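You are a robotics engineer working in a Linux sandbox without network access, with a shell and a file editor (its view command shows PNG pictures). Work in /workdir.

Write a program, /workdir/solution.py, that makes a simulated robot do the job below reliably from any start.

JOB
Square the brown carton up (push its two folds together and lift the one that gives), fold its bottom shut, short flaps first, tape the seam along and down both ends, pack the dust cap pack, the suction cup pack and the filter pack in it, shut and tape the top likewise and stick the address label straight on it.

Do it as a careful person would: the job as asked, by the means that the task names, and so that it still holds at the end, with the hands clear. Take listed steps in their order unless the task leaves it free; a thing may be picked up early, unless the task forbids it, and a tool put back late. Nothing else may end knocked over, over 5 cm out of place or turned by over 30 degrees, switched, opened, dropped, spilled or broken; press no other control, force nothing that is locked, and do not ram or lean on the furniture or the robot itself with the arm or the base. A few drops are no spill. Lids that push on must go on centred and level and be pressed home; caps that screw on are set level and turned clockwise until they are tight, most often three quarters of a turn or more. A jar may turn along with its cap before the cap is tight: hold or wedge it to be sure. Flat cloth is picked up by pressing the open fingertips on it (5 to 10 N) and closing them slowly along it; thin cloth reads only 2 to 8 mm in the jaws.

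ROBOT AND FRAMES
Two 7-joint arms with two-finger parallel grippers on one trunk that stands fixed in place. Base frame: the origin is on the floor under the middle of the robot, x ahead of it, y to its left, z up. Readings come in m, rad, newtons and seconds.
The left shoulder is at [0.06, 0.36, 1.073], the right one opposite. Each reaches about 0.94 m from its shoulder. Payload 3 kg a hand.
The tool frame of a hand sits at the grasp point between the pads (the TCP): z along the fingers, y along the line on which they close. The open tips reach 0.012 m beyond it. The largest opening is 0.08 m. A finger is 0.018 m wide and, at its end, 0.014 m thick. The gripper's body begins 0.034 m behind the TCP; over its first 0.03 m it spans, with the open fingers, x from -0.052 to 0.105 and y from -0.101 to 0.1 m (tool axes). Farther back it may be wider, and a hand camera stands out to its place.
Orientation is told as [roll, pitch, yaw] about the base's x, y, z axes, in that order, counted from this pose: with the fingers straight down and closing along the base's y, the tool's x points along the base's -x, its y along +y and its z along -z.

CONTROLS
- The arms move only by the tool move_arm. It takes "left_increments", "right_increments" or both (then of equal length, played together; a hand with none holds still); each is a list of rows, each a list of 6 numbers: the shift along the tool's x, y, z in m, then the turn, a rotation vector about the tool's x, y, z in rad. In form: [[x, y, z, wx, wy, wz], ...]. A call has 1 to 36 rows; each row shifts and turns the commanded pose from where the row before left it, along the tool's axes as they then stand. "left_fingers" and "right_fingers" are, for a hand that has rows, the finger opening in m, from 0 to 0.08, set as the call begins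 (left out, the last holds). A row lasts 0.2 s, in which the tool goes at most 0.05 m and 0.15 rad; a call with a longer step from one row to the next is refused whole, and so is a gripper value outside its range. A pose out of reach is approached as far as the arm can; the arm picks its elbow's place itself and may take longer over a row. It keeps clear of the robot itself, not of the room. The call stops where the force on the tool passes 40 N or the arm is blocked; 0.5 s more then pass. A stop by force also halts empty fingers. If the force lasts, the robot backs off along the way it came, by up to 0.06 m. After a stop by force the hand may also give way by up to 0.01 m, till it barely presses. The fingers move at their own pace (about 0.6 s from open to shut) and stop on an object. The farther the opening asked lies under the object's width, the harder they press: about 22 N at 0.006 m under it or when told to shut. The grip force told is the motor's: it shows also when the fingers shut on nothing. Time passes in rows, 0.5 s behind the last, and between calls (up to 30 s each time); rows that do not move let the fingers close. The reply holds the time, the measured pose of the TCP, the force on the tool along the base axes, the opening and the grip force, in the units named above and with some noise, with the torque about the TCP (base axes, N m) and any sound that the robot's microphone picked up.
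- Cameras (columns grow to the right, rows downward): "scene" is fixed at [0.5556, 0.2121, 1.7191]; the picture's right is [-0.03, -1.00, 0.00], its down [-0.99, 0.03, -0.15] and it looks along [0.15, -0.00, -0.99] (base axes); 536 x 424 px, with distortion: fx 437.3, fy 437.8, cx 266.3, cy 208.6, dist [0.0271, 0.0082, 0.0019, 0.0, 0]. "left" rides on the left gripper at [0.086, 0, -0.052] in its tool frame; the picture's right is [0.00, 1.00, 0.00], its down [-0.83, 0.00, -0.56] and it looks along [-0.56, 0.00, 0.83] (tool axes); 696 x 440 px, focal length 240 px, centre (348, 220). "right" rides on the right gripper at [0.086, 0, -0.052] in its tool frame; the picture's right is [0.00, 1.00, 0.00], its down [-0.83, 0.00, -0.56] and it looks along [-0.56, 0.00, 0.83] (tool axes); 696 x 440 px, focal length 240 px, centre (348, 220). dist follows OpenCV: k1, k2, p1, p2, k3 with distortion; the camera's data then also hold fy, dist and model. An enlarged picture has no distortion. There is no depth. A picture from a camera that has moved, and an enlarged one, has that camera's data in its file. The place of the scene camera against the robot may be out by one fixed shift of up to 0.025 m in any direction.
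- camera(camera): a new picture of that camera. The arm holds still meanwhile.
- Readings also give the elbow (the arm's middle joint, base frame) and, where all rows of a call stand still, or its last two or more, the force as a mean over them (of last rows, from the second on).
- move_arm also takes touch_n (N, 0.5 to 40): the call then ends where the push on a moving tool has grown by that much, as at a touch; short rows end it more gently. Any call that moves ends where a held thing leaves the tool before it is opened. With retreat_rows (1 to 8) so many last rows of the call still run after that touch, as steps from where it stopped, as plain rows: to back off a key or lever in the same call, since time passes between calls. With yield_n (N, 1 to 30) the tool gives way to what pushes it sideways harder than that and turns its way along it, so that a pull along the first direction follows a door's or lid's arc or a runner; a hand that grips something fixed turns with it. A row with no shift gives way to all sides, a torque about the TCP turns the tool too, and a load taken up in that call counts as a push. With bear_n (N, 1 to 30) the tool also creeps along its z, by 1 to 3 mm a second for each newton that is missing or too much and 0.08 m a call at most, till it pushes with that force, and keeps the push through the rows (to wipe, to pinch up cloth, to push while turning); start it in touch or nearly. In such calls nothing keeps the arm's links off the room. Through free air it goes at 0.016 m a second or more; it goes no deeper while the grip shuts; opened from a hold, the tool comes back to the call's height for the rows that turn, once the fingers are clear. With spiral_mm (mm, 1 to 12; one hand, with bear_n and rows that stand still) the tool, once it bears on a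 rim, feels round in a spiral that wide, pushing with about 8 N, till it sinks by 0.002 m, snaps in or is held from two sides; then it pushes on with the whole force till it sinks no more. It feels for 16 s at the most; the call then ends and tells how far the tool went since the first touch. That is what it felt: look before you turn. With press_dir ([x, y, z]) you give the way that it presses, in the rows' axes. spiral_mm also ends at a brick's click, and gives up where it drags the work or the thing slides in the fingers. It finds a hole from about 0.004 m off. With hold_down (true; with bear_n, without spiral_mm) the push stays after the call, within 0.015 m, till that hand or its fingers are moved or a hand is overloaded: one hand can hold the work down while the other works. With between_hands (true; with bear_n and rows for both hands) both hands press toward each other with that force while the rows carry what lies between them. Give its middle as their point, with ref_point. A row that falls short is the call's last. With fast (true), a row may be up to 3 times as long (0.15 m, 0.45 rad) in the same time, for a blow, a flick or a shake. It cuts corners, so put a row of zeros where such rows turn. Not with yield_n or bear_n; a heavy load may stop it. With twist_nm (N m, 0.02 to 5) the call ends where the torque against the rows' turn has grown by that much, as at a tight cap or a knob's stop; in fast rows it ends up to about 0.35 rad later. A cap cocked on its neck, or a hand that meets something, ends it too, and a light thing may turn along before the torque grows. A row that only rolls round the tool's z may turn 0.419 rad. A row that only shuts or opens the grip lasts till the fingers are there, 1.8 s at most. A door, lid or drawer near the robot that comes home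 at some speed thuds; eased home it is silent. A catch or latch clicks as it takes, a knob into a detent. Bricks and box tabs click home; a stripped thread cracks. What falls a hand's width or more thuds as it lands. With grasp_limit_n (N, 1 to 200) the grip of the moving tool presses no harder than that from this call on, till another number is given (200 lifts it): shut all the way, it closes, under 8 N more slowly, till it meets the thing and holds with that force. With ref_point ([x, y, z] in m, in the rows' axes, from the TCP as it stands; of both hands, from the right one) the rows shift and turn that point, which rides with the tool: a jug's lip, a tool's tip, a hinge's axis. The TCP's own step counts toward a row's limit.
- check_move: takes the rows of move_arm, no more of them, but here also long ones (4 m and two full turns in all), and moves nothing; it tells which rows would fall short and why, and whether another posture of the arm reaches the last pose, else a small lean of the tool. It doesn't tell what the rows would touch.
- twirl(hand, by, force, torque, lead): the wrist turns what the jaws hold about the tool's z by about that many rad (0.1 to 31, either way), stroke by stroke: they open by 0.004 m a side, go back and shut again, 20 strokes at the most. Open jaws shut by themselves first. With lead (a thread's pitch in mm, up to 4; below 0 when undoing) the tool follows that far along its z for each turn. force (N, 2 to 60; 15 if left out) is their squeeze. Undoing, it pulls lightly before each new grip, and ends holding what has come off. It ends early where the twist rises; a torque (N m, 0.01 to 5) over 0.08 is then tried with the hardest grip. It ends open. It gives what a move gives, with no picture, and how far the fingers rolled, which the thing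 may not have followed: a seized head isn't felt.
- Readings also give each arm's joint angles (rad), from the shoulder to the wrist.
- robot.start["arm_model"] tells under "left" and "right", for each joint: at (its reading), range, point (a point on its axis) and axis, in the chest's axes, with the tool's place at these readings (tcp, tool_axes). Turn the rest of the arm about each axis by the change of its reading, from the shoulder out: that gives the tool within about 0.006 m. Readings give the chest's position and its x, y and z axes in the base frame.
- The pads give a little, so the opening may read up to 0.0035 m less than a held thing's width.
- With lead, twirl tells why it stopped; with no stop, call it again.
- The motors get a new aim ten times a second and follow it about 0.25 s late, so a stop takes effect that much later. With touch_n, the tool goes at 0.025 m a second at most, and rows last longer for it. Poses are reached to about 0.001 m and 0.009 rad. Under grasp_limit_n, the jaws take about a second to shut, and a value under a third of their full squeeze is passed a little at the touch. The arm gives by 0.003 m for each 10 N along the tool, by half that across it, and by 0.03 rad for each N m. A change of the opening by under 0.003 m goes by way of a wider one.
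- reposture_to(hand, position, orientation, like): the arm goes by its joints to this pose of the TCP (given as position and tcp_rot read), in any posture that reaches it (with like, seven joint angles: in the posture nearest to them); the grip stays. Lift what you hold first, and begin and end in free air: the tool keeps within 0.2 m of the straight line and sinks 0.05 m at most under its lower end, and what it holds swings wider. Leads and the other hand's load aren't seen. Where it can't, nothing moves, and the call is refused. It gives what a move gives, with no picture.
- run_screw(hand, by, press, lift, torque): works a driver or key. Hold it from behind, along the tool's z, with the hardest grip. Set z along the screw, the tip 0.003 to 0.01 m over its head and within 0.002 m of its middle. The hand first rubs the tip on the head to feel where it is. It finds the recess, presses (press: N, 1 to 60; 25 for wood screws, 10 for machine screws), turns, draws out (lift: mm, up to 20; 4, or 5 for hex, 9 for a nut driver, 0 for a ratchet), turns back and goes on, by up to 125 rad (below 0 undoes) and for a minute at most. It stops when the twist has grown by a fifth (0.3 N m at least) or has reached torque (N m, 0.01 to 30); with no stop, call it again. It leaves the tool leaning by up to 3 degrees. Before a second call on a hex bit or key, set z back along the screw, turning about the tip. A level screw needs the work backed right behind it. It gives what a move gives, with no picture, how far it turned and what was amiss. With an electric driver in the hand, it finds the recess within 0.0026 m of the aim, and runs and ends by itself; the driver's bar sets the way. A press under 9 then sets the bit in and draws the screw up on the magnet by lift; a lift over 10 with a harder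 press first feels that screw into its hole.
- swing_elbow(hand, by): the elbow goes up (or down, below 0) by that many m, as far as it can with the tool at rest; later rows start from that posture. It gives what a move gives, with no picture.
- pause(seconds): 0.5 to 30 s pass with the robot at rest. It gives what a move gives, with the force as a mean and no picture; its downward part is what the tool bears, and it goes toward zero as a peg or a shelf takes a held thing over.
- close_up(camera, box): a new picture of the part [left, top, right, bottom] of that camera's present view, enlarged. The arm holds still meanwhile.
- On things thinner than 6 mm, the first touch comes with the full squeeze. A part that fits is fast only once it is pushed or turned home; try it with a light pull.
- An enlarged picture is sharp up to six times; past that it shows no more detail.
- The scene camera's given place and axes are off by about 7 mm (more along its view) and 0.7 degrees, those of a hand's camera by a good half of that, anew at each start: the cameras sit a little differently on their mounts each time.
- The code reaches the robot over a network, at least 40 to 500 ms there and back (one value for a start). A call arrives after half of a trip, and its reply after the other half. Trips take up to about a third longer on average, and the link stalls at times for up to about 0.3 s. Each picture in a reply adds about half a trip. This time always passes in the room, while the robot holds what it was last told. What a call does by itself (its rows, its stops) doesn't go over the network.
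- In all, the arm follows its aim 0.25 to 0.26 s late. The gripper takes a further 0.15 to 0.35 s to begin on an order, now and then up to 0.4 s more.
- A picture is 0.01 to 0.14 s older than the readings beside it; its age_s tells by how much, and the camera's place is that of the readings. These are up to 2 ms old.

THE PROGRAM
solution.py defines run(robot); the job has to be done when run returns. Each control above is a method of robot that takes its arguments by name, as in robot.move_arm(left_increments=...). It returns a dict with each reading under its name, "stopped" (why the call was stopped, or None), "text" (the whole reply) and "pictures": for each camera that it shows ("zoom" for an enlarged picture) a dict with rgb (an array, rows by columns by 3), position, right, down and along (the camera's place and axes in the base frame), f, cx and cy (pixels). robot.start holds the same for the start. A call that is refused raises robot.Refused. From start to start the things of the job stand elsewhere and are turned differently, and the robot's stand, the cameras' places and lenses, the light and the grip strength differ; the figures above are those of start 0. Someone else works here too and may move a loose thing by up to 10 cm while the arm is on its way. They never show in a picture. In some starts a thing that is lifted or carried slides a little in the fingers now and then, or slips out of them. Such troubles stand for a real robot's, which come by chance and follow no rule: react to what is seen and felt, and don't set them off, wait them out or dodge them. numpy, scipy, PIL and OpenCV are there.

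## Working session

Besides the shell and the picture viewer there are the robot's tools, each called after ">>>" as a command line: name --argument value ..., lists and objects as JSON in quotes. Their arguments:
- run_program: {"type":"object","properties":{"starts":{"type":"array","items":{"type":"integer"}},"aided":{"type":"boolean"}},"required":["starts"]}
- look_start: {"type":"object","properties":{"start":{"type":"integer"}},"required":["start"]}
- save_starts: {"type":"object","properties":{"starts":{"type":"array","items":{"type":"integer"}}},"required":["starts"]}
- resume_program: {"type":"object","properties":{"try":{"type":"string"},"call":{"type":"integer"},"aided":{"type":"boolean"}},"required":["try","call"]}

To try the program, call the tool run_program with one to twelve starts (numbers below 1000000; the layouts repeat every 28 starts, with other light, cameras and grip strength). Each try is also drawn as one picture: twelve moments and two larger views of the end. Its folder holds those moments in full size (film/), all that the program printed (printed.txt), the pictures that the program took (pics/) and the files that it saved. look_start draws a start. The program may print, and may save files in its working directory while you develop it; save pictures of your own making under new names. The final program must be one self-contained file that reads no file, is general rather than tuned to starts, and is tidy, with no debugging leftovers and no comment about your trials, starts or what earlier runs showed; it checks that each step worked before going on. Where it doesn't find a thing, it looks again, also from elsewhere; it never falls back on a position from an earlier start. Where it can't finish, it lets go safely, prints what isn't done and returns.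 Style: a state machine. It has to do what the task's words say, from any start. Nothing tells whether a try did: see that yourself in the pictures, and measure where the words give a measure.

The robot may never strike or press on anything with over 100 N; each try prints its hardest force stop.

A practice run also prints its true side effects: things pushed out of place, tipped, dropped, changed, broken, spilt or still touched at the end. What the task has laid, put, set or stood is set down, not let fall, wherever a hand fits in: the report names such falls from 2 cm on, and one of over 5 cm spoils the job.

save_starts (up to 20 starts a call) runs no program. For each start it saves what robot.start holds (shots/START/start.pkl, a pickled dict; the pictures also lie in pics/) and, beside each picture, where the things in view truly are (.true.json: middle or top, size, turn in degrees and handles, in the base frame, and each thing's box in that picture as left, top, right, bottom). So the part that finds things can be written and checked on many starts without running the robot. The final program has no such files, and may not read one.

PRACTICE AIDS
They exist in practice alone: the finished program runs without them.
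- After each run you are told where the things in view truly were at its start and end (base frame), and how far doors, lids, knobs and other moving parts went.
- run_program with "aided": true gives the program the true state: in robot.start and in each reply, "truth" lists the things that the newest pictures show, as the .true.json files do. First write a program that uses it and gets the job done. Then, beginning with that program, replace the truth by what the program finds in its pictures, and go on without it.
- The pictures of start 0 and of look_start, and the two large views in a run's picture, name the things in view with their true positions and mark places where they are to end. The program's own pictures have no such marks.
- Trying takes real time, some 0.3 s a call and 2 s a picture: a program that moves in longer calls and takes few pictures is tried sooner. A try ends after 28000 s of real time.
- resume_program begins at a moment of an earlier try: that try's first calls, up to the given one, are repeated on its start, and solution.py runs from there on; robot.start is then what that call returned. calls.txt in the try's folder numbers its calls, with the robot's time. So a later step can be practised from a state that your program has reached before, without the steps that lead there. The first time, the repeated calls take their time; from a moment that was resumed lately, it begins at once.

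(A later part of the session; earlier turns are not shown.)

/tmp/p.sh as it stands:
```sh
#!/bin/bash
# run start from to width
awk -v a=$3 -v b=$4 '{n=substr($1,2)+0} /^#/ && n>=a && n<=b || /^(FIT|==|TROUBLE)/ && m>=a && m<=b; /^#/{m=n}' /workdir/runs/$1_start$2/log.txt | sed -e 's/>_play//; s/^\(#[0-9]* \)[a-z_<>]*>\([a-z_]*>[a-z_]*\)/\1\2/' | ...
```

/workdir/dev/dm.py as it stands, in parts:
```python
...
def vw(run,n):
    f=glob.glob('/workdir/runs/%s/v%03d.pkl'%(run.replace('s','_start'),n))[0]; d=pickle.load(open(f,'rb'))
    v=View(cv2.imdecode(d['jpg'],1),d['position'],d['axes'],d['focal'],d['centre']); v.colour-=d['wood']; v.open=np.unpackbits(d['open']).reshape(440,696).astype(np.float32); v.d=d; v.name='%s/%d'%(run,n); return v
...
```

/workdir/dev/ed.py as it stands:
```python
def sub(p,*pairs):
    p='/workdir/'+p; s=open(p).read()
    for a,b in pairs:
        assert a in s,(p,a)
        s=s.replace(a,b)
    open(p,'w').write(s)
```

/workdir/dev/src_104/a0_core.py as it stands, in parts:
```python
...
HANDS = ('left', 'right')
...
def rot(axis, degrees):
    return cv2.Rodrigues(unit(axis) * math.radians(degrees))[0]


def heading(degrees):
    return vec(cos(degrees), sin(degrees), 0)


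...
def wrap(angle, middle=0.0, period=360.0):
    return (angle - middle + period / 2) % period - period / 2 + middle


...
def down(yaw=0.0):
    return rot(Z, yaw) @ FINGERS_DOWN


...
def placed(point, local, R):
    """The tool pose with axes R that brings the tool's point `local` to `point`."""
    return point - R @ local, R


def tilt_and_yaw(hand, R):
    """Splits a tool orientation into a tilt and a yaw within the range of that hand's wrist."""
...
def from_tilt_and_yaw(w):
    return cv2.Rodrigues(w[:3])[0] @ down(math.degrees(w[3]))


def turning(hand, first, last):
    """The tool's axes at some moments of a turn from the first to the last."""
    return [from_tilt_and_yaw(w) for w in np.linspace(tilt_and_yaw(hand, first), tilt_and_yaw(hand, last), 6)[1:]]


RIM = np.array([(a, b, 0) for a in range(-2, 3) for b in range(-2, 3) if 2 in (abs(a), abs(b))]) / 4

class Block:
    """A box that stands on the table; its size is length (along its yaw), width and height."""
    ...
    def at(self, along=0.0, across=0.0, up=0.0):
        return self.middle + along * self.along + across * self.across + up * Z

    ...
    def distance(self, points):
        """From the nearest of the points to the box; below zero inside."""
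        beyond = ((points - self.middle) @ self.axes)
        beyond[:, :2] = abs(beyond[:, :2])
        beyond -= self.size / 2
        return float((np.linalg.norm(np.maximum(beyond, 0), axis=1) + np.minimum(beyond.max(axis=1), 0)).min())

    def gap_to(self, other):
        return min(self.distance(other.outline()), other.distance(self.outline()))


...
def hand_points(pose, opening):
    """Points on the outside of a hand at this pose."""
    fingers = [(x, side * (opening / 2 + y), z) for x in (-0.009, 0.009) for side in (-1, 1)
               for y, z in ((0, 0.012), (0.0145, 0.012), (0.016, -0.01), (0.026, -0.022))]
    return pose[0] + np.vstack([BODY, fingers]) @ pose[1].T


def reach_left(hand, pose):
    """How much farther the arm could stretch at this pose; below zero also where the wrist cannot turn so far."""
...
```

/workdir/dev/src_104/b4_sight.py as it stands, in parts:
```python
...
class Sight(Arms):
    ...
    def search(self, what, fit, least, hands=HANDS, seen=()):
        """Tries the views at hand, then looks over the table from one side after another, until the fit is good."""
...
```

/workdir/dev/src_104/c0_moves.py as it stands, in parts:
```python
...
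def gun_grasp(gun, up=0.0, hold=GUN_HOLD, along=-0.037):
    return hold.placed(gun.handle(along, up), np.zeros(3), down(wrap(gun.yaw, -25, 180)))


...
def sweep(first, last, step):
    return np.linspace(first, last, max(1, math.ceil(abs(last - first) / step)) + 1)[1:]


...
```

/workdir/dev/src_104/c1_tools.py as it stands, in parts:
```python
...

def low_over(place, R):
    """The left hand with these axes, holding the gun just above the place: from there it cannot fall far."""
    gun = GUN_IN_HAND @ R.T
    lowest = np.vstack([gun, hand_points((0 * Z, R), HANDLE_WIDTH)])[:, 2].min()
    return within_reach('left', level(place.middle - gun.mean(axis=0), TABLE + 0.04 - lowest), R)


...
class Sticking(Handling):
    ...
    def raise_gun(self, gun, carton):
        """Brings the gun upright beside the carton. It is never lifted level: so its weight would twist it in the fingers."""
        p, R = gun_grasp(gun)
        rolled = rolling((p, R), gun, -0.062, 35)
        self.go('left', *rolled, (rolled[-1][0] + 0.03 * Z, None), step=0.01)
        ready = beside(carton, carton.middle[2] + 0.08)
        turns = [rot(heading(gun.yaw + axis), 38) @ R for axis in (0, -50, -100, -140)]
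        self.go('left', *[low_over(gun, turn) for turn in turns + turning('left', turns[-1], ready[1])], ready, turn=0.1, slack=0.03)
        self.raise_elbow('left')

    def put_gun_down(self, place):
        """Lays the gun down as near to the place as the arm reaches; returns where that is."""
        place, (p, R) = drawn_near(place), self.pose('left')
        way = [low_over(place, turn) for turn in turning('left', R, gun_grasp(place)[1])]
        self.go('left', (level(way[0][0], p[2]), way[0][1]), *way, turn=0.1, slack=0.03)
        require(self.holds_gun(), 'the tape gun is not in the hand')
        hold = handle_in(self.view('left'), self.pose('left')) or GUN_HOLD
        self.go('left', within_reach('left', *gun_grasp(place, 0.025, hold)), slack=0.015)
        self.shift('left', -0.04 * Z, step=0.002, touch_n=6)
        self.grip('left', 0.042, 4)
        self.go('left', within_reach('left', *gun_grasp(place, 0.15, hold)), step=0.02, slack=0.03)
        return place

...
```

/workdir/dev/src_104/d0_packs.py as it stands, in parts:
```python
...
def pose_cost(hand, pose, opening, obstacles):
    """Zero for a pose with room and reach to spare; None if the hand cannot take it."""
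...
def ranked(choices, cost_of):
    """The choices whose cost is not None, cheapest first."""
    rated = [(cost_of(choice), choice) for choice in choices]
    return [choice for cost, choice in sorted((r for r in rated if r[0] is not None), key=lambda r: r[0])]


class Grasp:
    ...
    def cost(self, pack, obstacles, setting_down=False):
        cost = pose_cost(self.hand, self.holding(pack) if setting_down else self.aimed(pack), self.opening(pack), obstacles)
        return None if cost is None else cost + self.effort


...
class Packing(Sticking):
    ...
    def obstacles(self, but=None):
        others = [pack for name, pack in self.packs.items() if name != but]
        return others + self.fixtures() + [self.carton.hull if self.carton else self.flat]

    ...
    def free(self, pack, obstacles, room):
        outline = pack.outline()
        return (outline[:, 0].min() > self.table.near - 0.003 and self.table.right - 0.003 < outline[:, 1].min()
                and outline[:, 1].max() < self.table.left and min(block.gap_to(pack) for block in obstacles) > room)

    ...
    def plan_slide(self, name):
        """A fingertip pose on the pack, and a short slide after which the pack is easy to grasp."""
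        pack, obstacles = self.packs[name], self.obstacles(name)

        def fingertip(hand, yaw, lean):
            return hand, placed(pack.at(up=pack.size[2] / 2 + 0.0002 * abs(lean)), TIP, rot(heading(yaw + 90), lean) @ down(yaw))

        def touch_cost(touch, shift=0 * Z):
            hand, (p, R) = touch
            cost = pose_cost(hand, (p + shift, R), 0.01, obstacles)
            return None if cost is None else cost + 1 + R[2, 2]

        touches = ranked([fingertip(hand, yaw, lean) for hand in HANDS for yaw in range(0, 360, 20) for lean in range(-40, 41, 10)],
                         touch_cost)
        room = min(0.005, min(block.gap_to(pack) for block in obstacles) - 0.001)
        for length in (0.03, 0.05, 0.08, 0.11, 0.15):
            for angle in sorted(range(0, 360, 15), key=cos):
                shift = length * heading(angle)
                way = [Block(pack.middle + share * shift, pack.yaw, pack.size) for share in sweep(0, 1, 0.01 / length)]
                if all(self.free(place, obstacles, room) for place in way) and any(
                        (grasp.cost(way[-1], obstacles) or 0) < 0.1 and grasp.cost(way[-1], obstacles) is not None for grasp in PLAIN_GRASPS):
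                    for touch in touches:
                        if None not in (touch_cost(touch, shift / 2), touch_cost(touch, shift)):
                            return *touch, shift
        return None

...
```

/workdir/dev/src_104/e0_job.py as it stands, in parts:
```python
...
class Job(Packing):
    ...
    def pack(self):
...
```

```bash
cd /workdir; cat > /tmp/d153.py <<'E'
import sys; sys.path.insert(0,'/workdir/dev')
from dv import *
import dm
d=dm.vw('105s153',63).d
class R: start={}
j=Job.__new__(Job)
j.packs=d['packs']; j.flat=d['flat']; j.carton=None; j.gun=d['gun']; j.label=d['label']; j.table=d['table']; j.spot=vec(j.table.near+.095,.19,0)
j.packs['filter pack']=Block((.583,-.073),0,PACKS['filter pack'])
name='suction cup pack'; pack=j.packs[name]; obs=j.obstacles(name)
print(pack.middle,pack.yaw,j.label.middle,j.label.yaw,[round(b.gap_to(pack),4) for b in obs])
def fingertip(hand, yaw, lean):
    return hand, placed(pack.at(up=pack.size[2] / 2 + 0.0002 * abs(lean)), TIP, rot(heading(yaw + 90), lean) @ down(yaw))
out=[]
for hand in HANDS:
  for yaw in range(0,360,20):
    for lean in range(-40,41,10):
        h,pose=fingertip(hand,yaw,lean); pts=hand_points(pose,.01)
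        out.append((min([pts[:,2].min()-TABLE]+[b.distance(pts) for b in obs]),reach_left(h,pose),hand,yaw,lean,pose_cost(h,pose,.01,obs)))
for o in sorted([o for o in out if o[1]>0.005],key=lambda o:-o[0])[:8]: print(o)
print(j.plan_slide(name))
room = min(0.005, min(block.gap_to(pack) for block in obs) - 0.001)
for length in (0.03, 0.05, 0.08, 0.11, 0.15):
  for angle in (150,165,180,195,210):
    shift = length * heading(angle)
    way = [Block(pack.middle + share * shift, pack.yaw, pack.size) for share in sweep(0, 1, 0.01 / length)]
    print(length,angle,all(j.free(p,obs,room) for p in way),[g.cost(way[-1],obs) for g in PLAIN_GRASPS], [round(min(b.gap_to(p) for b in obs),3) for p in way[:4]])
E
python3 /tmp/d153.py
```

```text
[ 0.792 -0.012  0.758] 71.82987213134766 [ 0.865 -0.     0.777] -7.348819255828857 [0.1717, 0.1277, -0.0182, 0.0058, 0.5044, 0.0734]
(0.004768435928639763, 0.07142867458692759, 'left', 0, -40, None)
(0.004768435928639763, 0.07142867458692759, 'left', 180, 40, None)
(0.004768435928639763, 0.08303213329143377, 'right', 0, -40, None)
(0.004768435928639763, 0.08303213329143377, 'right', 180, 40, None)
(0.0038942487749859165, 0.0568851594077221, 'left', 0, -30, None)
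(0.0038942487749859165, 0.056885159407721986, 'left', 180, 30, None)
(0.0038942487749859165, 0.06856184868734294, 'right', 0, -30, None)
(0.0038942487749859165, 0.06856184868734294, 'right', 180, 30, None)
None
0.03 150 True [None, None, None, None] [-0.009, 0.0, 0.009]
0.03 165 True [None, None, None, None] [-0.008, 0.002, 0.011]
0.03 180 True [None, None, None, None] [-0.008, 0.002, 0.012]
0.03 195 True [None, None, None, None] [-0.009, 0.0, 0.01]
0.03 210 True [None, None, None, None] [-0.01, -0.002, 0.006]
0.05 150 True [None, None, None, None] [-0.009, 0.0, 0.009, 0.019]
0.05 165 True [None, None, None, None] [-0.008, 0.002, 0.011, 0.021]
0.05 180 True [None, None, None, None] [-0.008, 0.002, 0.012, 0.021]
0.05 195 True [None, None, None, None] [-0.009, 0.0, 0.01, 0.019]
0.05 210 True [None, None, None, None] [-0.01, -0.002, 0.006, 0.014]
0.08 150 True [None, None, None, None] [-0.009, 0.0, 0.009, 0.019]
0.08 165 True [None, None, None, None] [-0.008, 0.002, 0.011, 0.021]
0.08 180 True [None, None, None, None] [-0.008, 0.002, 0.012, 0.021]
0.08 195 True [None, 0.7975508314717421, 0.79755083147174, None] [-0.009, 0.0, 0.01, 0.019]
0.08 210 True [None, 0.8084610913133776, 0.718894275137025, None] [-0.01, -0.002, 0.006, 0.014]
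0.11 150 True [0.26888522582003405, 0.26888522582003405, 0.26888522582003405, None] [-0.009, 0.0, 0.009, 0.019]
0.11 165 True [None, 0.0, 0.0, None] [-0.008, 0.002, 0.011, 0.021]
0.11 180 True [None, 0.0, 0.0, None] [-0.008, 0.002, 0.012, 0.021]
0.11 195 True [None, 0.0, 0.0, None] [-0.009, 0.0, 0.01, 0.019]
0.11 210 True [None, 0.0, 0.0, None] [-0.01, -0.002, 0.006, 0.014]
0.15 150 True [0.0, 0.0, 0.0, None] [-0.009, 0.0, 0.009, 0.019]
0.15 165 True [None, 0.0, 0.0, None] [-0.008, 0.002, 0.011, 0.021]
0.15 180 True [None, 0.0, 0.0, None] [-0.008, 0.002, 0.012, 0.021]
0.15 195 True [None, None, None, None] [-0.009, 0.0, 0.01, 0.019]
0.15 210 True [None, None, None, None] [-0.01, -0.002, 0.006, 0.014]
```

```bash
cd /workdir; grep -n "turning(" src/*.py; python3 - <<'E'
import sys; sys.path.insert(0,'/workdir/dev')
from ed import sub
sub('src/a0_core.py',('''def turning(hand, first, last):
    """The tool's axes at some moments of a turn from the first to the last."""
    return [from_tilt_and_yaw(w) for w in np.linspace(tilt_and_yaw(hand, first), tilt_and_yaw(hand, last), 6)[1:]]


''',''))
sub('src/c1_tools.py',('''def low_over(place, R):''','''def turning(first, last):
    """The left hand's axes at some moments of a turn between the lying gun and the upright one."""
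    ends = np.array([tilt_and_yaw('left', R) for R in (first, last)])
    ends[:, 3] = wrap(ends[:, 3], math.radians(60), 2 * math.pi)
    return [from_tilt_and_yaw(w) for w in np.linspace(*ends, 6)[1:]]


def low_over(place, R):'''),("turning('left', turns[-1], ready[1])","turning(turns[-1], ready[1])"),("turning('left', R, gun_grasp(place)[1])","turning(R, gun_grasp(place)[1])"))
sub('src/d0_packs.py',('''        def fingertip(hand, yaw, lean):
            return hand, placed(pack.at(up=pack.size[2] / 2 + 0.0002 * abs(lean)), TIP, rot(heading(yaw + 90), lean) @ down(yaw))
''','''        def fingertip(hand, yaw, lean, nearer):
            point = pack.at(up=pack.size[2] / 2 + 0.0002 * abs(lean)) - nearer * X
            return hand, placed(point, TIP, rot(heading(yaw + 90), lean) @ down(yaw))
'''),('''        touches = ranked([fingertip(hand, yaw, lean) for hand in HANDS for yaw in range(0, 360, 20) for lean in range(-40, 41, 10)],
                         touch_cost)
''','''        touches = [touch for nearer in (0, 0.014) for touch in ranked(
            [fingertip(hand, yaw, lean, nearer) for hand in HANDS for yaw in range(0, 360, 20) for lean in range(-40, 41, 10)], touch_cost)]
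'''))
E
python3 /tmp/d153.py | sed -n 10,14p
for s in 154 155 156 157 158 159 160 161 162 163; do grep -E "raise_gun|put_gun_down" runs/105_start$s/joints.txt | cut -d' ' -f1-11 | head -2; done; /tmp/p.sh 105 158 140 152 230;  /tmp/p.sh 105 152 205 242 200
```

```text
src/a0_core.py:90:def turning(hand, first, last):
src/c1_tools.py:154:        self.go('left', *[low_over(gun, turn) for turn in turns + turning('left', turns[-1], ready[1])], ready, turn=0.1, slack=0.03)
src/c1_tools.py:160:        way = [low_over(place, turn) for turn in turning('left', R, gun_grasp(place)[1])]
('left', (array([ 0.776, -0.012,  0.79 ]), array([[-0.985,  0.   ,  0.174],
       [-0.   ,  1.   , -0.   ],
       [-0.174, -0.   , -0.985]])), array([-0.057, -0.057,  0.   ]))
0.03 150 True [None, None, None, None] [-0.009, 0.0, 0.009]
0.03 165 True [None, None, None, None] [-0.008, 0.002, 0.011]
#154 fetch_gun>raise_gun l -0.28 0.73 -0.09 1.74 -1.0 0.63 0.1 1.26
#155 fetch_gun>raise_gun l -1.18 1.46 1.18 0.94 -0.22 1.35 -2.39 1.08
#164 fetch_gun>raise_gun l -0.25 0.73 0.03 1.7 -0.9 0.9 0.3 1.25
#165 fetch_gun>raise_gun l -1.31 1.49 1.29 1.23 -0.32 1.14 -2.18 1.08
#142 fetch_gun>raise_gun l -0.3 0.74 -0.05 1.71 -1.0 0.65 0.08 1.25
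#143 fetch_gun>raise_gun l -1.15 1.47 1.19 0.91 -0.24 1.34 -2.39 1.07
#168 fetch_gun>raise_gun l -0.15 0.77 -0.09 1.62 -0.71 0.98 0.31 1.24
#169 fetch_gun>raise_gun l -1.38 1.42 1.24 1.34 -0.26 1.06 -2.06 1.1
#211 fetch_gun>raise_gun l -0.25 0.73 0.03 1.7 -0.9 0.9 0.29 1.25
#212 fetch_gun>raise_gun l -1.34 1.49 1.3 1.28 -0.34 1.1 -2.17 1.08
#185 fetch_gun>raise_gun l -0.22 0.72 -0.09 1.75 -0.95 0.7 0.16 1.26
#186 fetch_gun>raise_gun l -1.14 1.48 1.2 0.91 -0.22 1.31 -2.34 1.07
#164 fetch_gun>raise_gun l -0.15 0.75 -0.05 1.66 -0.74 0.98 0.34 1.25
#165 fetch_gun>raise_gun l -1.42 1.46 1.28 1.43 -0.32 0.99 -2.1 1.09
#173 fetch_gun>raise_gun l -0.07 1.0 -0.17 1.23 -0.54 1.13 0.2 1.17
#174 fetch_gun>raise_gun l -1.09 1.42 1.11 0.97 -0.1 1.14 -2.09 1.09
#178 fetch_gun>raise_gun l -0.08 0.96 -0.13 1.28 -0.59 1.11 0.21 1.19
#179 fetch_gun>raise_gun l -1.18 1.21 1.01 1.29 -0.11 1.02 -1.5 1.14
#142 fetch_gun>raise_gun l -0.18 0.73 -0.12 1.73 -0.88 0.74 0.16 1.25
#143 fetch_gun>raise_gun l -1.19 1.45 1.18 1.01 -0.21 1.25 -2.33 1.08
#140 fold_short>cover_short_flaps bear_=10 R(48 -70 128) F(-1.7 -2.0 12.7) g3.3 {bbf=17 lbf=75 lw=88 rbf=91}
#141 fold_short>cover_short_flaps bear_=10 R(48 -56 125) F(-4.0 -2.7 17.0) g3.2 {bbf=20 btf=-7 ftf=8 lbf=75 lw=87 rbf=91}
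#142 fold_short>cover_short_flaps L(0 58 60) F(-2.8 2.7 2.5) g80.0 R(46 -45 96) F(0.5 -3.2 4.0) g3.0 {bbf=14 ftf=7 lbf=74 lw=87 rbf=91}
#143 fold_short>cover_short_flaps L(0 58 185) F(0.3 -0.7 -0.4) g79.8 {bbf=8 ftf=7 lbf=66 lw=88 rbf=87}
== #143 fold_right t=352 real=172
#144 fold_right>shut_right_flap L(52 109 110) F(0.4 0.0 1.9) g30.0 {bbf=8 ftf=4 lbf=66 lw=88 rbf=87}
#145 fold_right>shut_right_flap touch=20 R(47 -32 71) F(-0.1 -3.1 2.1) g2.9 {bbf=8 ftf=9 lbf=66 lw=88 rbf=86}
#146 fold_right>shut_right_flap R(48 -31 65) F(0.1 -2.2 3.6) g3.0 {bbf=8 fbf=2 ftf=9 lbf=66 lw=88 rbf=84}
#147 fold_right>shut_right_flap bear_=12 R(47 -31 50) F(0.2 -3.5 4.5) g2.9 {bbf=8 fbf=3 ftf=8 lbf=66 lw=88 rbf=82}
== #147 fold_left t=362 real=176
#148 fold_left>shut_left_flap L(58 37 78) F(2.5 12.6 32.8) g30.6 R(47 -37 33) F(-2.2 -11.8 -1.6) g2.8 {bbf=7 btf=6 fbf=11 ftf=-3 lbf=72 lw=90 rbf=78}
#149 fold_left>shut_left_flap bear_=15 L(57 37 79) F(2.6 13.1 17.4) g30.1 R(47 -37 33) F(-3.4 -11.6 -1.1) g2.9 {bbf=7 btf=6 fbf=11 ftf=-2 lbf=72 lw=90 rbf=78}
#150 fold_left>shut_left_flap bear_=5 L(62 51 80) F(-0.3 5.4 4.0) g30.4 R(51 -31 34) F(-0.2 -5.7 -0.8) g49.8 STOP stopped in row 12 (left hand): the force on the tool passed its limit  {bbf=6 fbf=10 ftf=3 lbf=71 lw=90 rbf=78}
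TROUBLE #150 fold_left stopped in row 12 (left hand): the force on the tool passed its limit at 42 N (the readings are from after the stop); the commanded pose is now the measured one
#151 recover>let_go L(61 65 117) F(-0.2 0.9 -0.2) g42.3 {bbf=6 ftf=3 lbf=66 lw=90 rbf=77}
#152 recover>let_go R(43 -46 71) F(0.7 0.3 -0.5) g61.9
#205 raise_gun>raise_elbow swing_elbow L(241 333 -41) F(-0.0 -0.4 0.4) g22.2 T-0.28 R(57 -9 65) F(-0.3 0.1 12.6) g50.0
#206 raise_gun>raise_elbow swing_elbow L(241 333 -41) F(0.2 -0.2 0.0) g22.2 T-0.28 R(57 -9 65) F(-0.8 -0.8 13.4) g50.0
#207 raise_gun>raise_elbow swing_elbow L(241 333 -41) F(0.8 0.6 0.4) g22.2 T-0.28 R(57 -9 65) F(-1.6 -1.2 13.0) g50.0
#208 fetch_gun>raise_gun L(241 333 -40) F(-0.2 0.5 -0.1) g22.2 T-0.24 R(57 -9 65) F(-1.1 -1.3 13.1) g50.0 REACH (row 1: joint 2, 7 at its end (1 is at the shoulder); short by 0.003 m and 0.07 rad)
#209 fetch_gun>raise_gun L(241 333 -38) F(-0.1 0.1 0.3) g22.2 T-0.22 R(57 -9 65) F(-1.1 -1.2 13.6) g50.0 REACH (row 1: joint 2, 7 at its end (1 is at the shoulder); short by 0.004 m and 0.07 rad)
TROUBLE #209 fetch_gun a pose was out of reach
#210 recover>let_go pause L(241 333 -38) F(0.1 -0.1 0.3) g22.2 T-0.27 R(57 -9 65) F(-0.8 -0.7 13.3) g50.0
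#211 recover>let_go L(241 332 160) F(-0.1 -0.2 -0.4) g22.2 T-0.27 R(57 -9 65) F(0.3 -0.3 11.9) g50.0
#212 let_go>put_gun_down L(214 319 50) F(0.7 -0.1 5.2) g0.0 T-0.01 R(58 -10 68) F(1.2 -1.1 4.4) g50.0 STOP stopped in row 21 (left hand): the held thing left the tool; the comma heard: thud {bbf=87 fb
#213 recover>let_go pause R(58 -10 68) F(-0.4 -0.6 5.6) g50.0 {bbf=87 fbf=88 ftf=2 lbf=90 lw=89 rbf=90}
#214 recover>let_go L(389 326 36) F(0.1 -0.9 -0.7) g11.9 R(58 -10 68) F(0.3 -1.0 5.5) g49.8
#215 let_go>ease L(173 357 237) F(0.1 -0.2 0.6) g11.9 R(58 -10 68) F(-0.8 -0.3 5.9) g49.8
#216 ease>reposture reposture_to R(58 -10 68) F(-1.4 -1.1 4.6) g49.8
== #216 right_fallen_gun t=529 real=293
#217 travel>come L(146 241 218) F(0.1 -0.6 0.9) g79.9 R(58 -10 68) F(-1.2 -0.4 5.7) g49.8
#218 search_gun>overview camera R(58 -10 68) F(-1.2 -0.4 5.7) g49.8
#219 travel>come L(276 405 234) F(0.1 0.5 0.9) g79.9 R(58 -10 68) F(-0.9 -0.6 5.0) g49.8
#220 search_gun>overview camera R(58 -10 68) F(-0.9 -0.6 5.0) g49.8
FIT #220 gun_in  2 [0.821 0.379] -156.5 [0.42] cpu 22.0 guess [ 100. -199. -156.] roll 180 tilt 78 err [  78.3 -247.5    4.5]
#221 travel>come L(246 58 139) F(-0.3 -0.6 0.5) g79.9 R(58 -10 68) F(0.6 -0.9 5.8) g49.8
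#222 take_posture>reposture reposture_to R(58 -10 68) F(-0.6 -0.3 6.0) g49.8
#223 track>look camera R(58 -10 68) F(-0.6 -0.3 6.0) g49.8
FIT #223 gun_in  1 [0.824 0.376] -155.2 [0.45] cpu 0.6 guess [ 2. -3.  1.] roll 180 tilt 78 err [  80.7 -250.     5.8]
#224 travel>come L(300 33 78) F(0.1 0.8 0.2) g79.9 R(58 -10 68) F(-1.6 0.1 5.6) g49.8
#225 grip_gun_from_above>grip_gun L(301 34 -49) F(0.7 0.4 1.4) g59.7 R(58 -10 68) F(-0.5 -1.1 6.1) g49.8
#226 grip_gun_from_above>grip_gun touch=8 L(315 26 -59) F(-0.4 0.7 0.1) g59.7 R(58 -10 71) F(-1.1 -0.1 4.7) g50.1 REACH (row 6: the arm is stretched; short by 0.005 m and 0.0 rad) {bbf=84 fbf=85 ftf=2
TROUBLE #226 right_fallen_gun something is in the way of the fingers
#227 recover>let_go L(302 34 -13) F(-0.0 -0.4 -0.4) g71.7 R(58 -11 72) F(-0.4 -0.6 6.6) g50.1
#228 let_go>ease L(171 353 234) F(-0.3 -0.1 -0.2) g71.7 R(58 -11 71) F(-0.3 -1.1 4.5) g50.1
#229 ease>reposture reposture_to R(58 -11 71) F(-0.7 -1.4 5.7) g50.1
== #229 right_fallen_gun t=576 real=346
#230 travel>come L(147 246 216) F(-0.3 -0.3 -0.7) g79.7 R(58 -11 72) F(-0.3 -0.3 5.1) g49.9 {bbf=83 fbf=85 ftf=2 lbf=89 lw=89 rbf=89}
#231 search_gun>overview camera R(58 -11 72) F(-0.3 -0.3 5.1) g49.9
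#232 travel>come L(276 399 233) F(0.3 -0.3 0.7) g79.7 R(58 -11 72) F(-0.2 0.0 5.5) g49.9 {bbf=84 fbf=85 ftf=2 lbf=89 lw=89 rbf=89}
#233 search_gun>overview camera R(58 -11 72) F(-0.2 0.0 5.5) g49.9
FIT #233 gun_in  2 [0.821 0.379] -153.1 [0.43] cpu 22.0 guess [ 100. -199. -153.] roll 180 tilt 176 err [-4.1  4.6  0.9]
#234 travel>come L(251 55 143) F(-0.1 0.1 -0.7) g79.7 R(58 -11 72) F(-1.3 -1.0 6.4) g49.9
#235 take_posture>reposture reposture_to R(58 -11 72) F(-0.6 0.4 4.6) g49.9
#236 track>look camera R(58 -11 72) F(-0.6 0.4 4.6) g49.9
FIT #236 gun_in  1 [0.822 0.373] -152.6 [0.46] cpu 0.7 guess [ 1. -5.  1.] roll 180 tilt 176 err [-2.7 -0.7  1.4]
#237 travel>come L(299 33 80) F(0.1 0.3 0.3) g79.7 R(58 -11 71) F(-0.2 -0.8 4.7) g49.9
#238 grip_gun_from_above>grip_gun L(304 33 -47) F(0.3 0.1 0.3) g59.8 R(58 -11 72) F(-0.7 -0.6 5.1) g49.9
#239 grip_gun_from_above>grip_gun touch=8 L(312 26 -61) F(-0.2 -0.2 -0.3) g59.8 R(58 -11 74) F(-0.2 0.3 4.2) g50.2 {bbf=81 fbf=83 ftf=2 lbf=89 lw=89 rbf=89}
TROUBLE #239 right_fallen_gun something is in the way of the fingers
#240 recover>let_go L(299 35 -15) F(0.1 0.9 0.7) g71.7 R(58 -11 74) F(-0.6 0.4 5.3) g49.9
#241 let_go>ease L(169 355 234) F(0.3 -0.7 -0.6) g71.7 R(58 -11 74) F(0.0 -1.2 5.1) g49.9
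#242 ease>reposture reposture_to R(58 -11 74) F(0.3 -0.1 5.2) g49.9
== #242 fetch_gun t=624 real=399
```

```bash
cd /workdir; /tmp/p.sh 105 158 120 141 230; for s in 154 155 156 157 159 160 161 162 163; do grep -E "cover_short" runs/105_start$s/log.txt | sed -n '2,3p' | cut -c1-170; done
```

```text
#120 bring>carry L(-94 97 91) F(0.1 0.2 0.8) g40.3 R(43 -129 92) F(-0.1 0.1 0.0) g39.6
#121 travel>come L(-1 119 284) F(-0.2 0.0 0.5) g80.2 R(-39 -122 282) F(-0.9 1.4 -1.3) g79.8
#122 travel>ease L(157 365 237) F(0.4 0.8 0.8) g80.2
#123 ease>reposture reposture_to
#124 travel>reposture reposture_to
#125 travel>come L(-1 119 284) F(-0.1 -0.7 0.7) g80.2
#126 track>look_at camera
#127 track>look_at camera
FIT #127 carton_in  2 [0.621 0.19 ] 30.9 [0.29] cpu 0.6 guess [-0.  0. -1.] open 0.247 skew -1.3 err [-0.7 -0.3 -1.1]
#128 fold_short>fold_short_flaps L(181 0 101) F(-1.4 -0.3 0.6) g80.2 R(-182 -1 102) F(-0.3 0.4 0.0) g79.8
#129 fold_short>fold_short_flaps L(124 -1 31) F(-0.3 0.2 5.3) g80.2 R(-122 0 31) F(0.5 -1.0 7.2) g79.8 {lbf=112 lw=88 rbf=129}
#130 fold_short>fold_short_flaps pause L(124 -1 31) F(-0.0 0.1 3.7) g80.2 R(-122 0 31) F(0.6 -0.8 6.8) g79.8 {lbf=113 lw=88 rbf=131}
#131 fold_short>fold_short_flaps L(130 0 76) F(-0.1 -0.7 1.0) g80.2 R(-131 -1 74) F(0.3 -0.4 0.4) g79.8 {lbf=66 lw=88 rbf=77}
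#132 fold_short>fold_short_flaps L(131 0 168) F(-0.1 0.6 0.0) g80.2 R(-130 0 163) F(0.5 -1.3 -0.9) g79.8
#133 cover_short_flaps>take_seam_posture L(31 201 189) F(-0.4 0.5 0.0) g80.2 R(48 -118 206) F(-0.1 -0.0 -0.3) g3.0
#134 take_posture>reposture reposture_to
#135 fold_short>cover_short_flaps R(48 -112 133) F(-0.0 0.1 0.0) g3.0
#136 fold_short>cover_short_flaps L(-1 59 104) F(-0.3 -1.0 -0.2) g80.2
#137 fold_short>cover_short_flaps L(0 58 60) F(-1.2 0.5 2.8) g79.4 {lbf=74 lw=87 rbf=91}
#138 fold_short>cover_short_flaps R(48 -86 132) F(1.1 -1.9 0.0) g2.7 {bbf=5 lbf=75 lw=88 rbf=91}
#139 fold_short>cover_short_flaps bear_=10 R(48 -85 131) F(-0.0 -1.4 7.9) g3.3 {bbf=6 lbf=75 lw=88 rbf=91}
#140 fold_short>cover_short_flaps bear_=10 R(48 -70 128) F(-1.7 -2.0 12.7) g3.3 {bbf=17 lbf=75 lw=88 rbf=91}
#141 fold_short>cover_short_flaps bear_=10 R(48 -56 125) F(-4.0 -2.7 17.0) g3.2 {bbf=20 btf=-7 ftf=8 lbf=75 lw=87 rbf=91}
#126 fold_short>cover_short_flaps R(49 -109 132) F(-0.1 0.5 -1.0) g1.1
#127 fold_short>cover_short_flaps L(-4 54 105) F(-0.9 0.4 -0.2) g79.8
#136 fold_short>cover_short_flaps R(48 -112 133) F(0.4 -0.3 -0.1) g1.5
#137 fold_short>cover_short_flaps L(-1 57 104) F(-1.0 0.1 -0.2) g79.6
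#114 fold_short>cover_short_flaps R(48 -111 133) F(-1.0 0.5 -0.2) g2.4
#115 fold_short>cover_short_flaps L(-1 58 106) F(-0.4 1.0 0.4) g80.2
#136 fold_short>cover_short_flaps R(48 -113 133) F(-0.6 -1.2 -0.5) g1.8
#137 fold_short>cover_short_flaps L(1 59 105) F(0.3 -0.1 0.0) g80.1
#153 fold_short>cover_short_flaps R(50 -111 134) F(0.2 -1.0 0.4) g2.6
#154 fold_short>cover_short_flaps L(2 58 105) F(-0.9 0.1 -0.6) g79.4
#132 fold_short>cover_short_flaps R(48 -111 132) F(-0.1 0.9 0.5) g2.0
#133 fold_short>cover_short_flaps L(0 57 106) F(0.9 0.3 -0.2) g79.9
#135 fold_short>cover_short_flaps R(47 -113 133) F(-0.3 0.5 0.0) g2.1
#136 fold_short>cover_short_flaps L(0 59 106) F(-0.3 -0.3 -0.2) g80.2
#150 fold_short>cover_short_flaps R(47 -112 133) F(-1.1 -0.6 0.3) g1.9
#151 fold_short>cover_short_flaps L(1 59 105) F(0.1 -0.3 0.2) g79.8
#114 fold_short>cover_short_flaps R(46 -111 134) F(-1.0 -1.2 0.1) g1.7
#115 fold_short>cover_short_flaps L(0 61 104) F(-0.7 -0.4 0.7) g80.0
```

```bash
cd /workdir; python3 - <<'E'
import glob,re
for f in sorted(glob.glob('runs/10[25]_*/log.txt')+glob.glob('runs/09[0-9]_*/log.txt')):
    L=open(f).read().split('\n'); ang='';out=[]
    for i,l in enumerate(L):
        m=re.search(r'\{(.*)\}',l)
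        if m: ang=dict(re.findall(r'(\w+)=(-?\d+)',m[1]))
        if not ang: continue
        k='t' if int(ang.get('bbf',0))>85 or 'bbf' not in ang and int(ang.get('ltf',0))>30 else 'b'
        g=lambda: '%s/%s'%(ang.get('l%sf'%k),ang.get('r%sf'%k))
        if 'fold_short_flaps pause' in l: out.append('\n  '+k+' pause '+g()+' F '+' '.join(x.split()[2] for x in re.findall(r'F\(([^)]*)\)',l))); n=i; c=0
        elif out and i==n+2: out.append('free '+g())
        elif 'cover_short_flaps' in l and 'take_seam' not in l and out:
            c+=1
            if c==3: out.append('held '+g())
        if 'shut_right_flap' in l and out and c: out.append('covered '+g()+' long %s'%ang.get('b%sf'%k)); c=0
    if out: print(f[5:-8],*out)
E
```

```text
095_start100 
  b pause 117/127 F 4.0 4.8 free 69/76 held 91/91 covered 84/89 long 48
095_start105 
  b pause 112/132 F 3.9 6.1 free 66/78 held 91/92 covered 84/89 long 47 
  t pause 118/122 F 4.9 4.9 free 70/72 held 91/91 covered 84/88 long 46
095_start107 
  b pause 116/125 F 3.8 5.0 free 68/74 held 91/91 covered 84/89 long 45
095_start23 
  b pause 114/128 F 2.9 4.9 free 68/76 held 88/88 covered 84/88 long 44 
  t pause 120/117 F 4.7 5.0 free 71/70 held 91/90 covered 84/88 long 44
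097_start100 
  b pause 113/126 F 3.0 5.8 free 67/75 held 73/91 covered 67/84 long 6 
  b pause 126/119 F 3.7 2.6 free 76/75 held 89/89 covered 85/87 long 42 
  t pause 113/125 F 4.2 3.8 free 67/74 held 90/90 covered 86/88 long 47
097_start107 
  b pause 114/125 F 4.0 5.0 free 67/74 held 91/92 covered 84/89 long 47 
  t pause 119/118 F 4.6 4.7 free 70/70 held 90/91 covered 84/88 long 45
097_start112 
  b pause 130/112 F 6.8 4.2 free 77/66 held 94/93 covered 86/87 long 46 
  t pause 108/122 F 4.4 2.9 free 64/72 held 90/89 covered 87/87 long 48
097_start113 
  b pause 115/127 F 4.0 5.7 free 68/75 held 93/95 covered 85/89 long 48 
  t pause 117/118 F 5.4 5.0 free 69/69 held 95/95 covered 85/89 long 50
097_start116 
  b pause 121/117 F 4.0 4.8 free 72/69 held 92/91 covered 86/87 long 48 
  t pause 115/118 F 5.0 4.7 free 68/70 held 91/91 covered 86/87 long 47
097_start117 
  b pause 122/119 F 4.0 5.3 free 72/70 held 93/93 covered 84/91 long 43 
  t pause 118/118 F 4.8 4.5 free 69/70 held 91/91 covered 85/89 long 48
097_start118 
  b pause 124/114 F 5.7 3.7 free 74/67 held 90/90 covered 84/88 long 45 
  t pause 114/118 F 5.5 4.8 free 67/70 held 90/90 covered 85/88 long 46
097_start119 
  b pause 114/128 F 4.0 4.6 free 67/76 held 91/91 covered 84/89 long 46 
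  t pause 118/112 F 3.6 5.2 free 70/66 held 90/90 covered 85/88 long 47
097_start120 
  b pause 112/126 F 3.6 5.5 free 66/75 held 91/91 covered 85/88 long 48 
  t pause 118/117 F 5.3 4.5 free 69/69 held 91/91 covered 85/89 long 48
097_start121 
  b pause 123/115 F 4.5 4.2 free 72/68 held 92/91 covered 86/87 long 46 
  t pause 116/119 F 5.2 4.7 free 68/70 held 91/91 covered 86/86 long 45
097_start124 
  b pause 117/128 F 3.7 5.2 free 69/76 held 91/91 covered 85/88 long 45 
  t pause 115/120 F 4.6 4.5 free 68/71 held 91/90 covered 84/89 long 47
097_start127 
  b pause 126/116 F 4.4 4.5 free 74/69 held 90/90 covered 86/88 long 46 
  t pause 116/114 F 4.5 5.6 free 68/67 held 91/91 covered 86/87 long 48
102_start140 
  b pause 117/119 F 4.6 5.8 free 69/70 held 91/91 covered 86/88 long 46 
  t pause 119/117 F 4.9 4.9 free 70/69 held 92/92 covered 86/88 long 46
102_start141 
  b pause 116/125 F 3.5 5.3 free 68/74 held 92/92 covered 85/88 long 47 
  t pause 117/118 F 5.3 4.7 free 69/70 held 90/91 covered 84/88 long 46
102_start142 
  b pause 115/129 F 3.8 5.1 free 68/76 held 93/94 covered 84/89 long 46 
  t pause 114/119 F 5.0 3.8 free 67/70 held 92/92 covered 84/89 long 46
102_start143 
  b pause 121/117 F 4.4 3.7 free 72/69 held 89/89 covered 84/88 long 42 
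  t pause 119/112 F 4.7 5.3 free 70/66 held 90/91 covered 85/88 long 47
102_start144 
  b pause 116/126 F 4.1 4.9 free 68/75 held 91/91 covered 85/88 long 48 
  t pause 116/119 F 5.3 4.1 free 68/71 held 91/90 covered 85/88 long 46
102_start145 
  b pause 114/126 F 4.0 5.5 free 67/74 held 91/91 covered 85/88 long 47 
  t pause 118/118 F 5.1 4.8 free 69/70 held 90/90 covered 85/89 long 48
102_start146 
  b pause 116/128 F 3.6 5.1 free 68/76 held 90/90 covered 84/89 long 45 
  t pause 117/112 F 3.8 3.8 free 69/66 held 89/89 covered 84/89 long 47
102_start147 
  b pause 113/127 F 3.7 5.0 free 67/75 held 90/90 covered 84/88 long 46 
  t pause 117/118 F 4.4 5.0 free 69/70 held 91/91 covered 85/88 long 47
102_start148 
  b pause 113/128 F 3.3 6.5 free 66/76 held 91/92 covered 84/89 long 47 
  t pause 117/116 F 5.1 4.8 free 69/68 held 89/89 covered 85/88 long 47
102_start149 
  b pause 109/127 F 3.2 5.5 free 65/76 held 94/96 covered 84/89 long 46 
  t pause 121/114 F 4.2 4.5 free 72/67 held 91/91 covered 84/89 long 46
102_start150 
  b pause 115/124 F 4.5 4.6 free 68/74 held 90/89 covered 87/87 long 49 
  t pause 113/124 F 4.5 3.3 free 66/73 held 90/90 covered 85/88 long 44
102_start151 
  b pause 113/128 F 3.7 5.6 free 66/76 held 91/92 covered 84/88 long 46 
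  t pause 118/118 F 4.9 4.5 free 70/70 held 91/91 covered 84/89 long 46
105_start152 
  b pause 124/111 F 4.4 3.9 free 74/66 held 92/92 covered 86/87 long 46
105_start154 
  b pause 122/121 F 4.3 3.4 free 72/72 held 91/91 covered 84/88 long 46
105_start155 
  b pause 116/125 F 4.1 5.0 free 68/74 held 91/92 covered 84/89 long 47
105_start156 
  b pause 120/121 F 4.7 4.2 free 70/72 held 91/92 covered 86/88 long 48
105_start157 
  b pause 113/126 F 3.5 4.7 free 67/74 held 91/91 covered 85/88 long 47
105_start158 
  b pause 113/131 F 3.7 6.8 free 66/77 held 74/91 covered 66/87 long 8 
  b pause 127/118 F 3.7 free 76/79 held 92/92 covered 82/88 long 33
105_start159 
  b pause 126/113 F 4.6 3.0 free 75/67 held 92/91 covered 86/87 long 42
105_start160 
  b pause 121/115 F 4.3 3.6 free 72/68 held 91/91 covered 86/87 long 46
105_start161 
  b pause 128/114 F 5.0 3.4 free 76/67 held 92/92 covered 86/86 long 41
105_start162 
  b pause 118/122 F 4.1 4.2 free 70/72 held 91/92 covered 86/87 long 48
105_start163 
  b pause 134/111 F 6.3 3.2 free 80/65 held 89/89 covered 85/88 long 46
```

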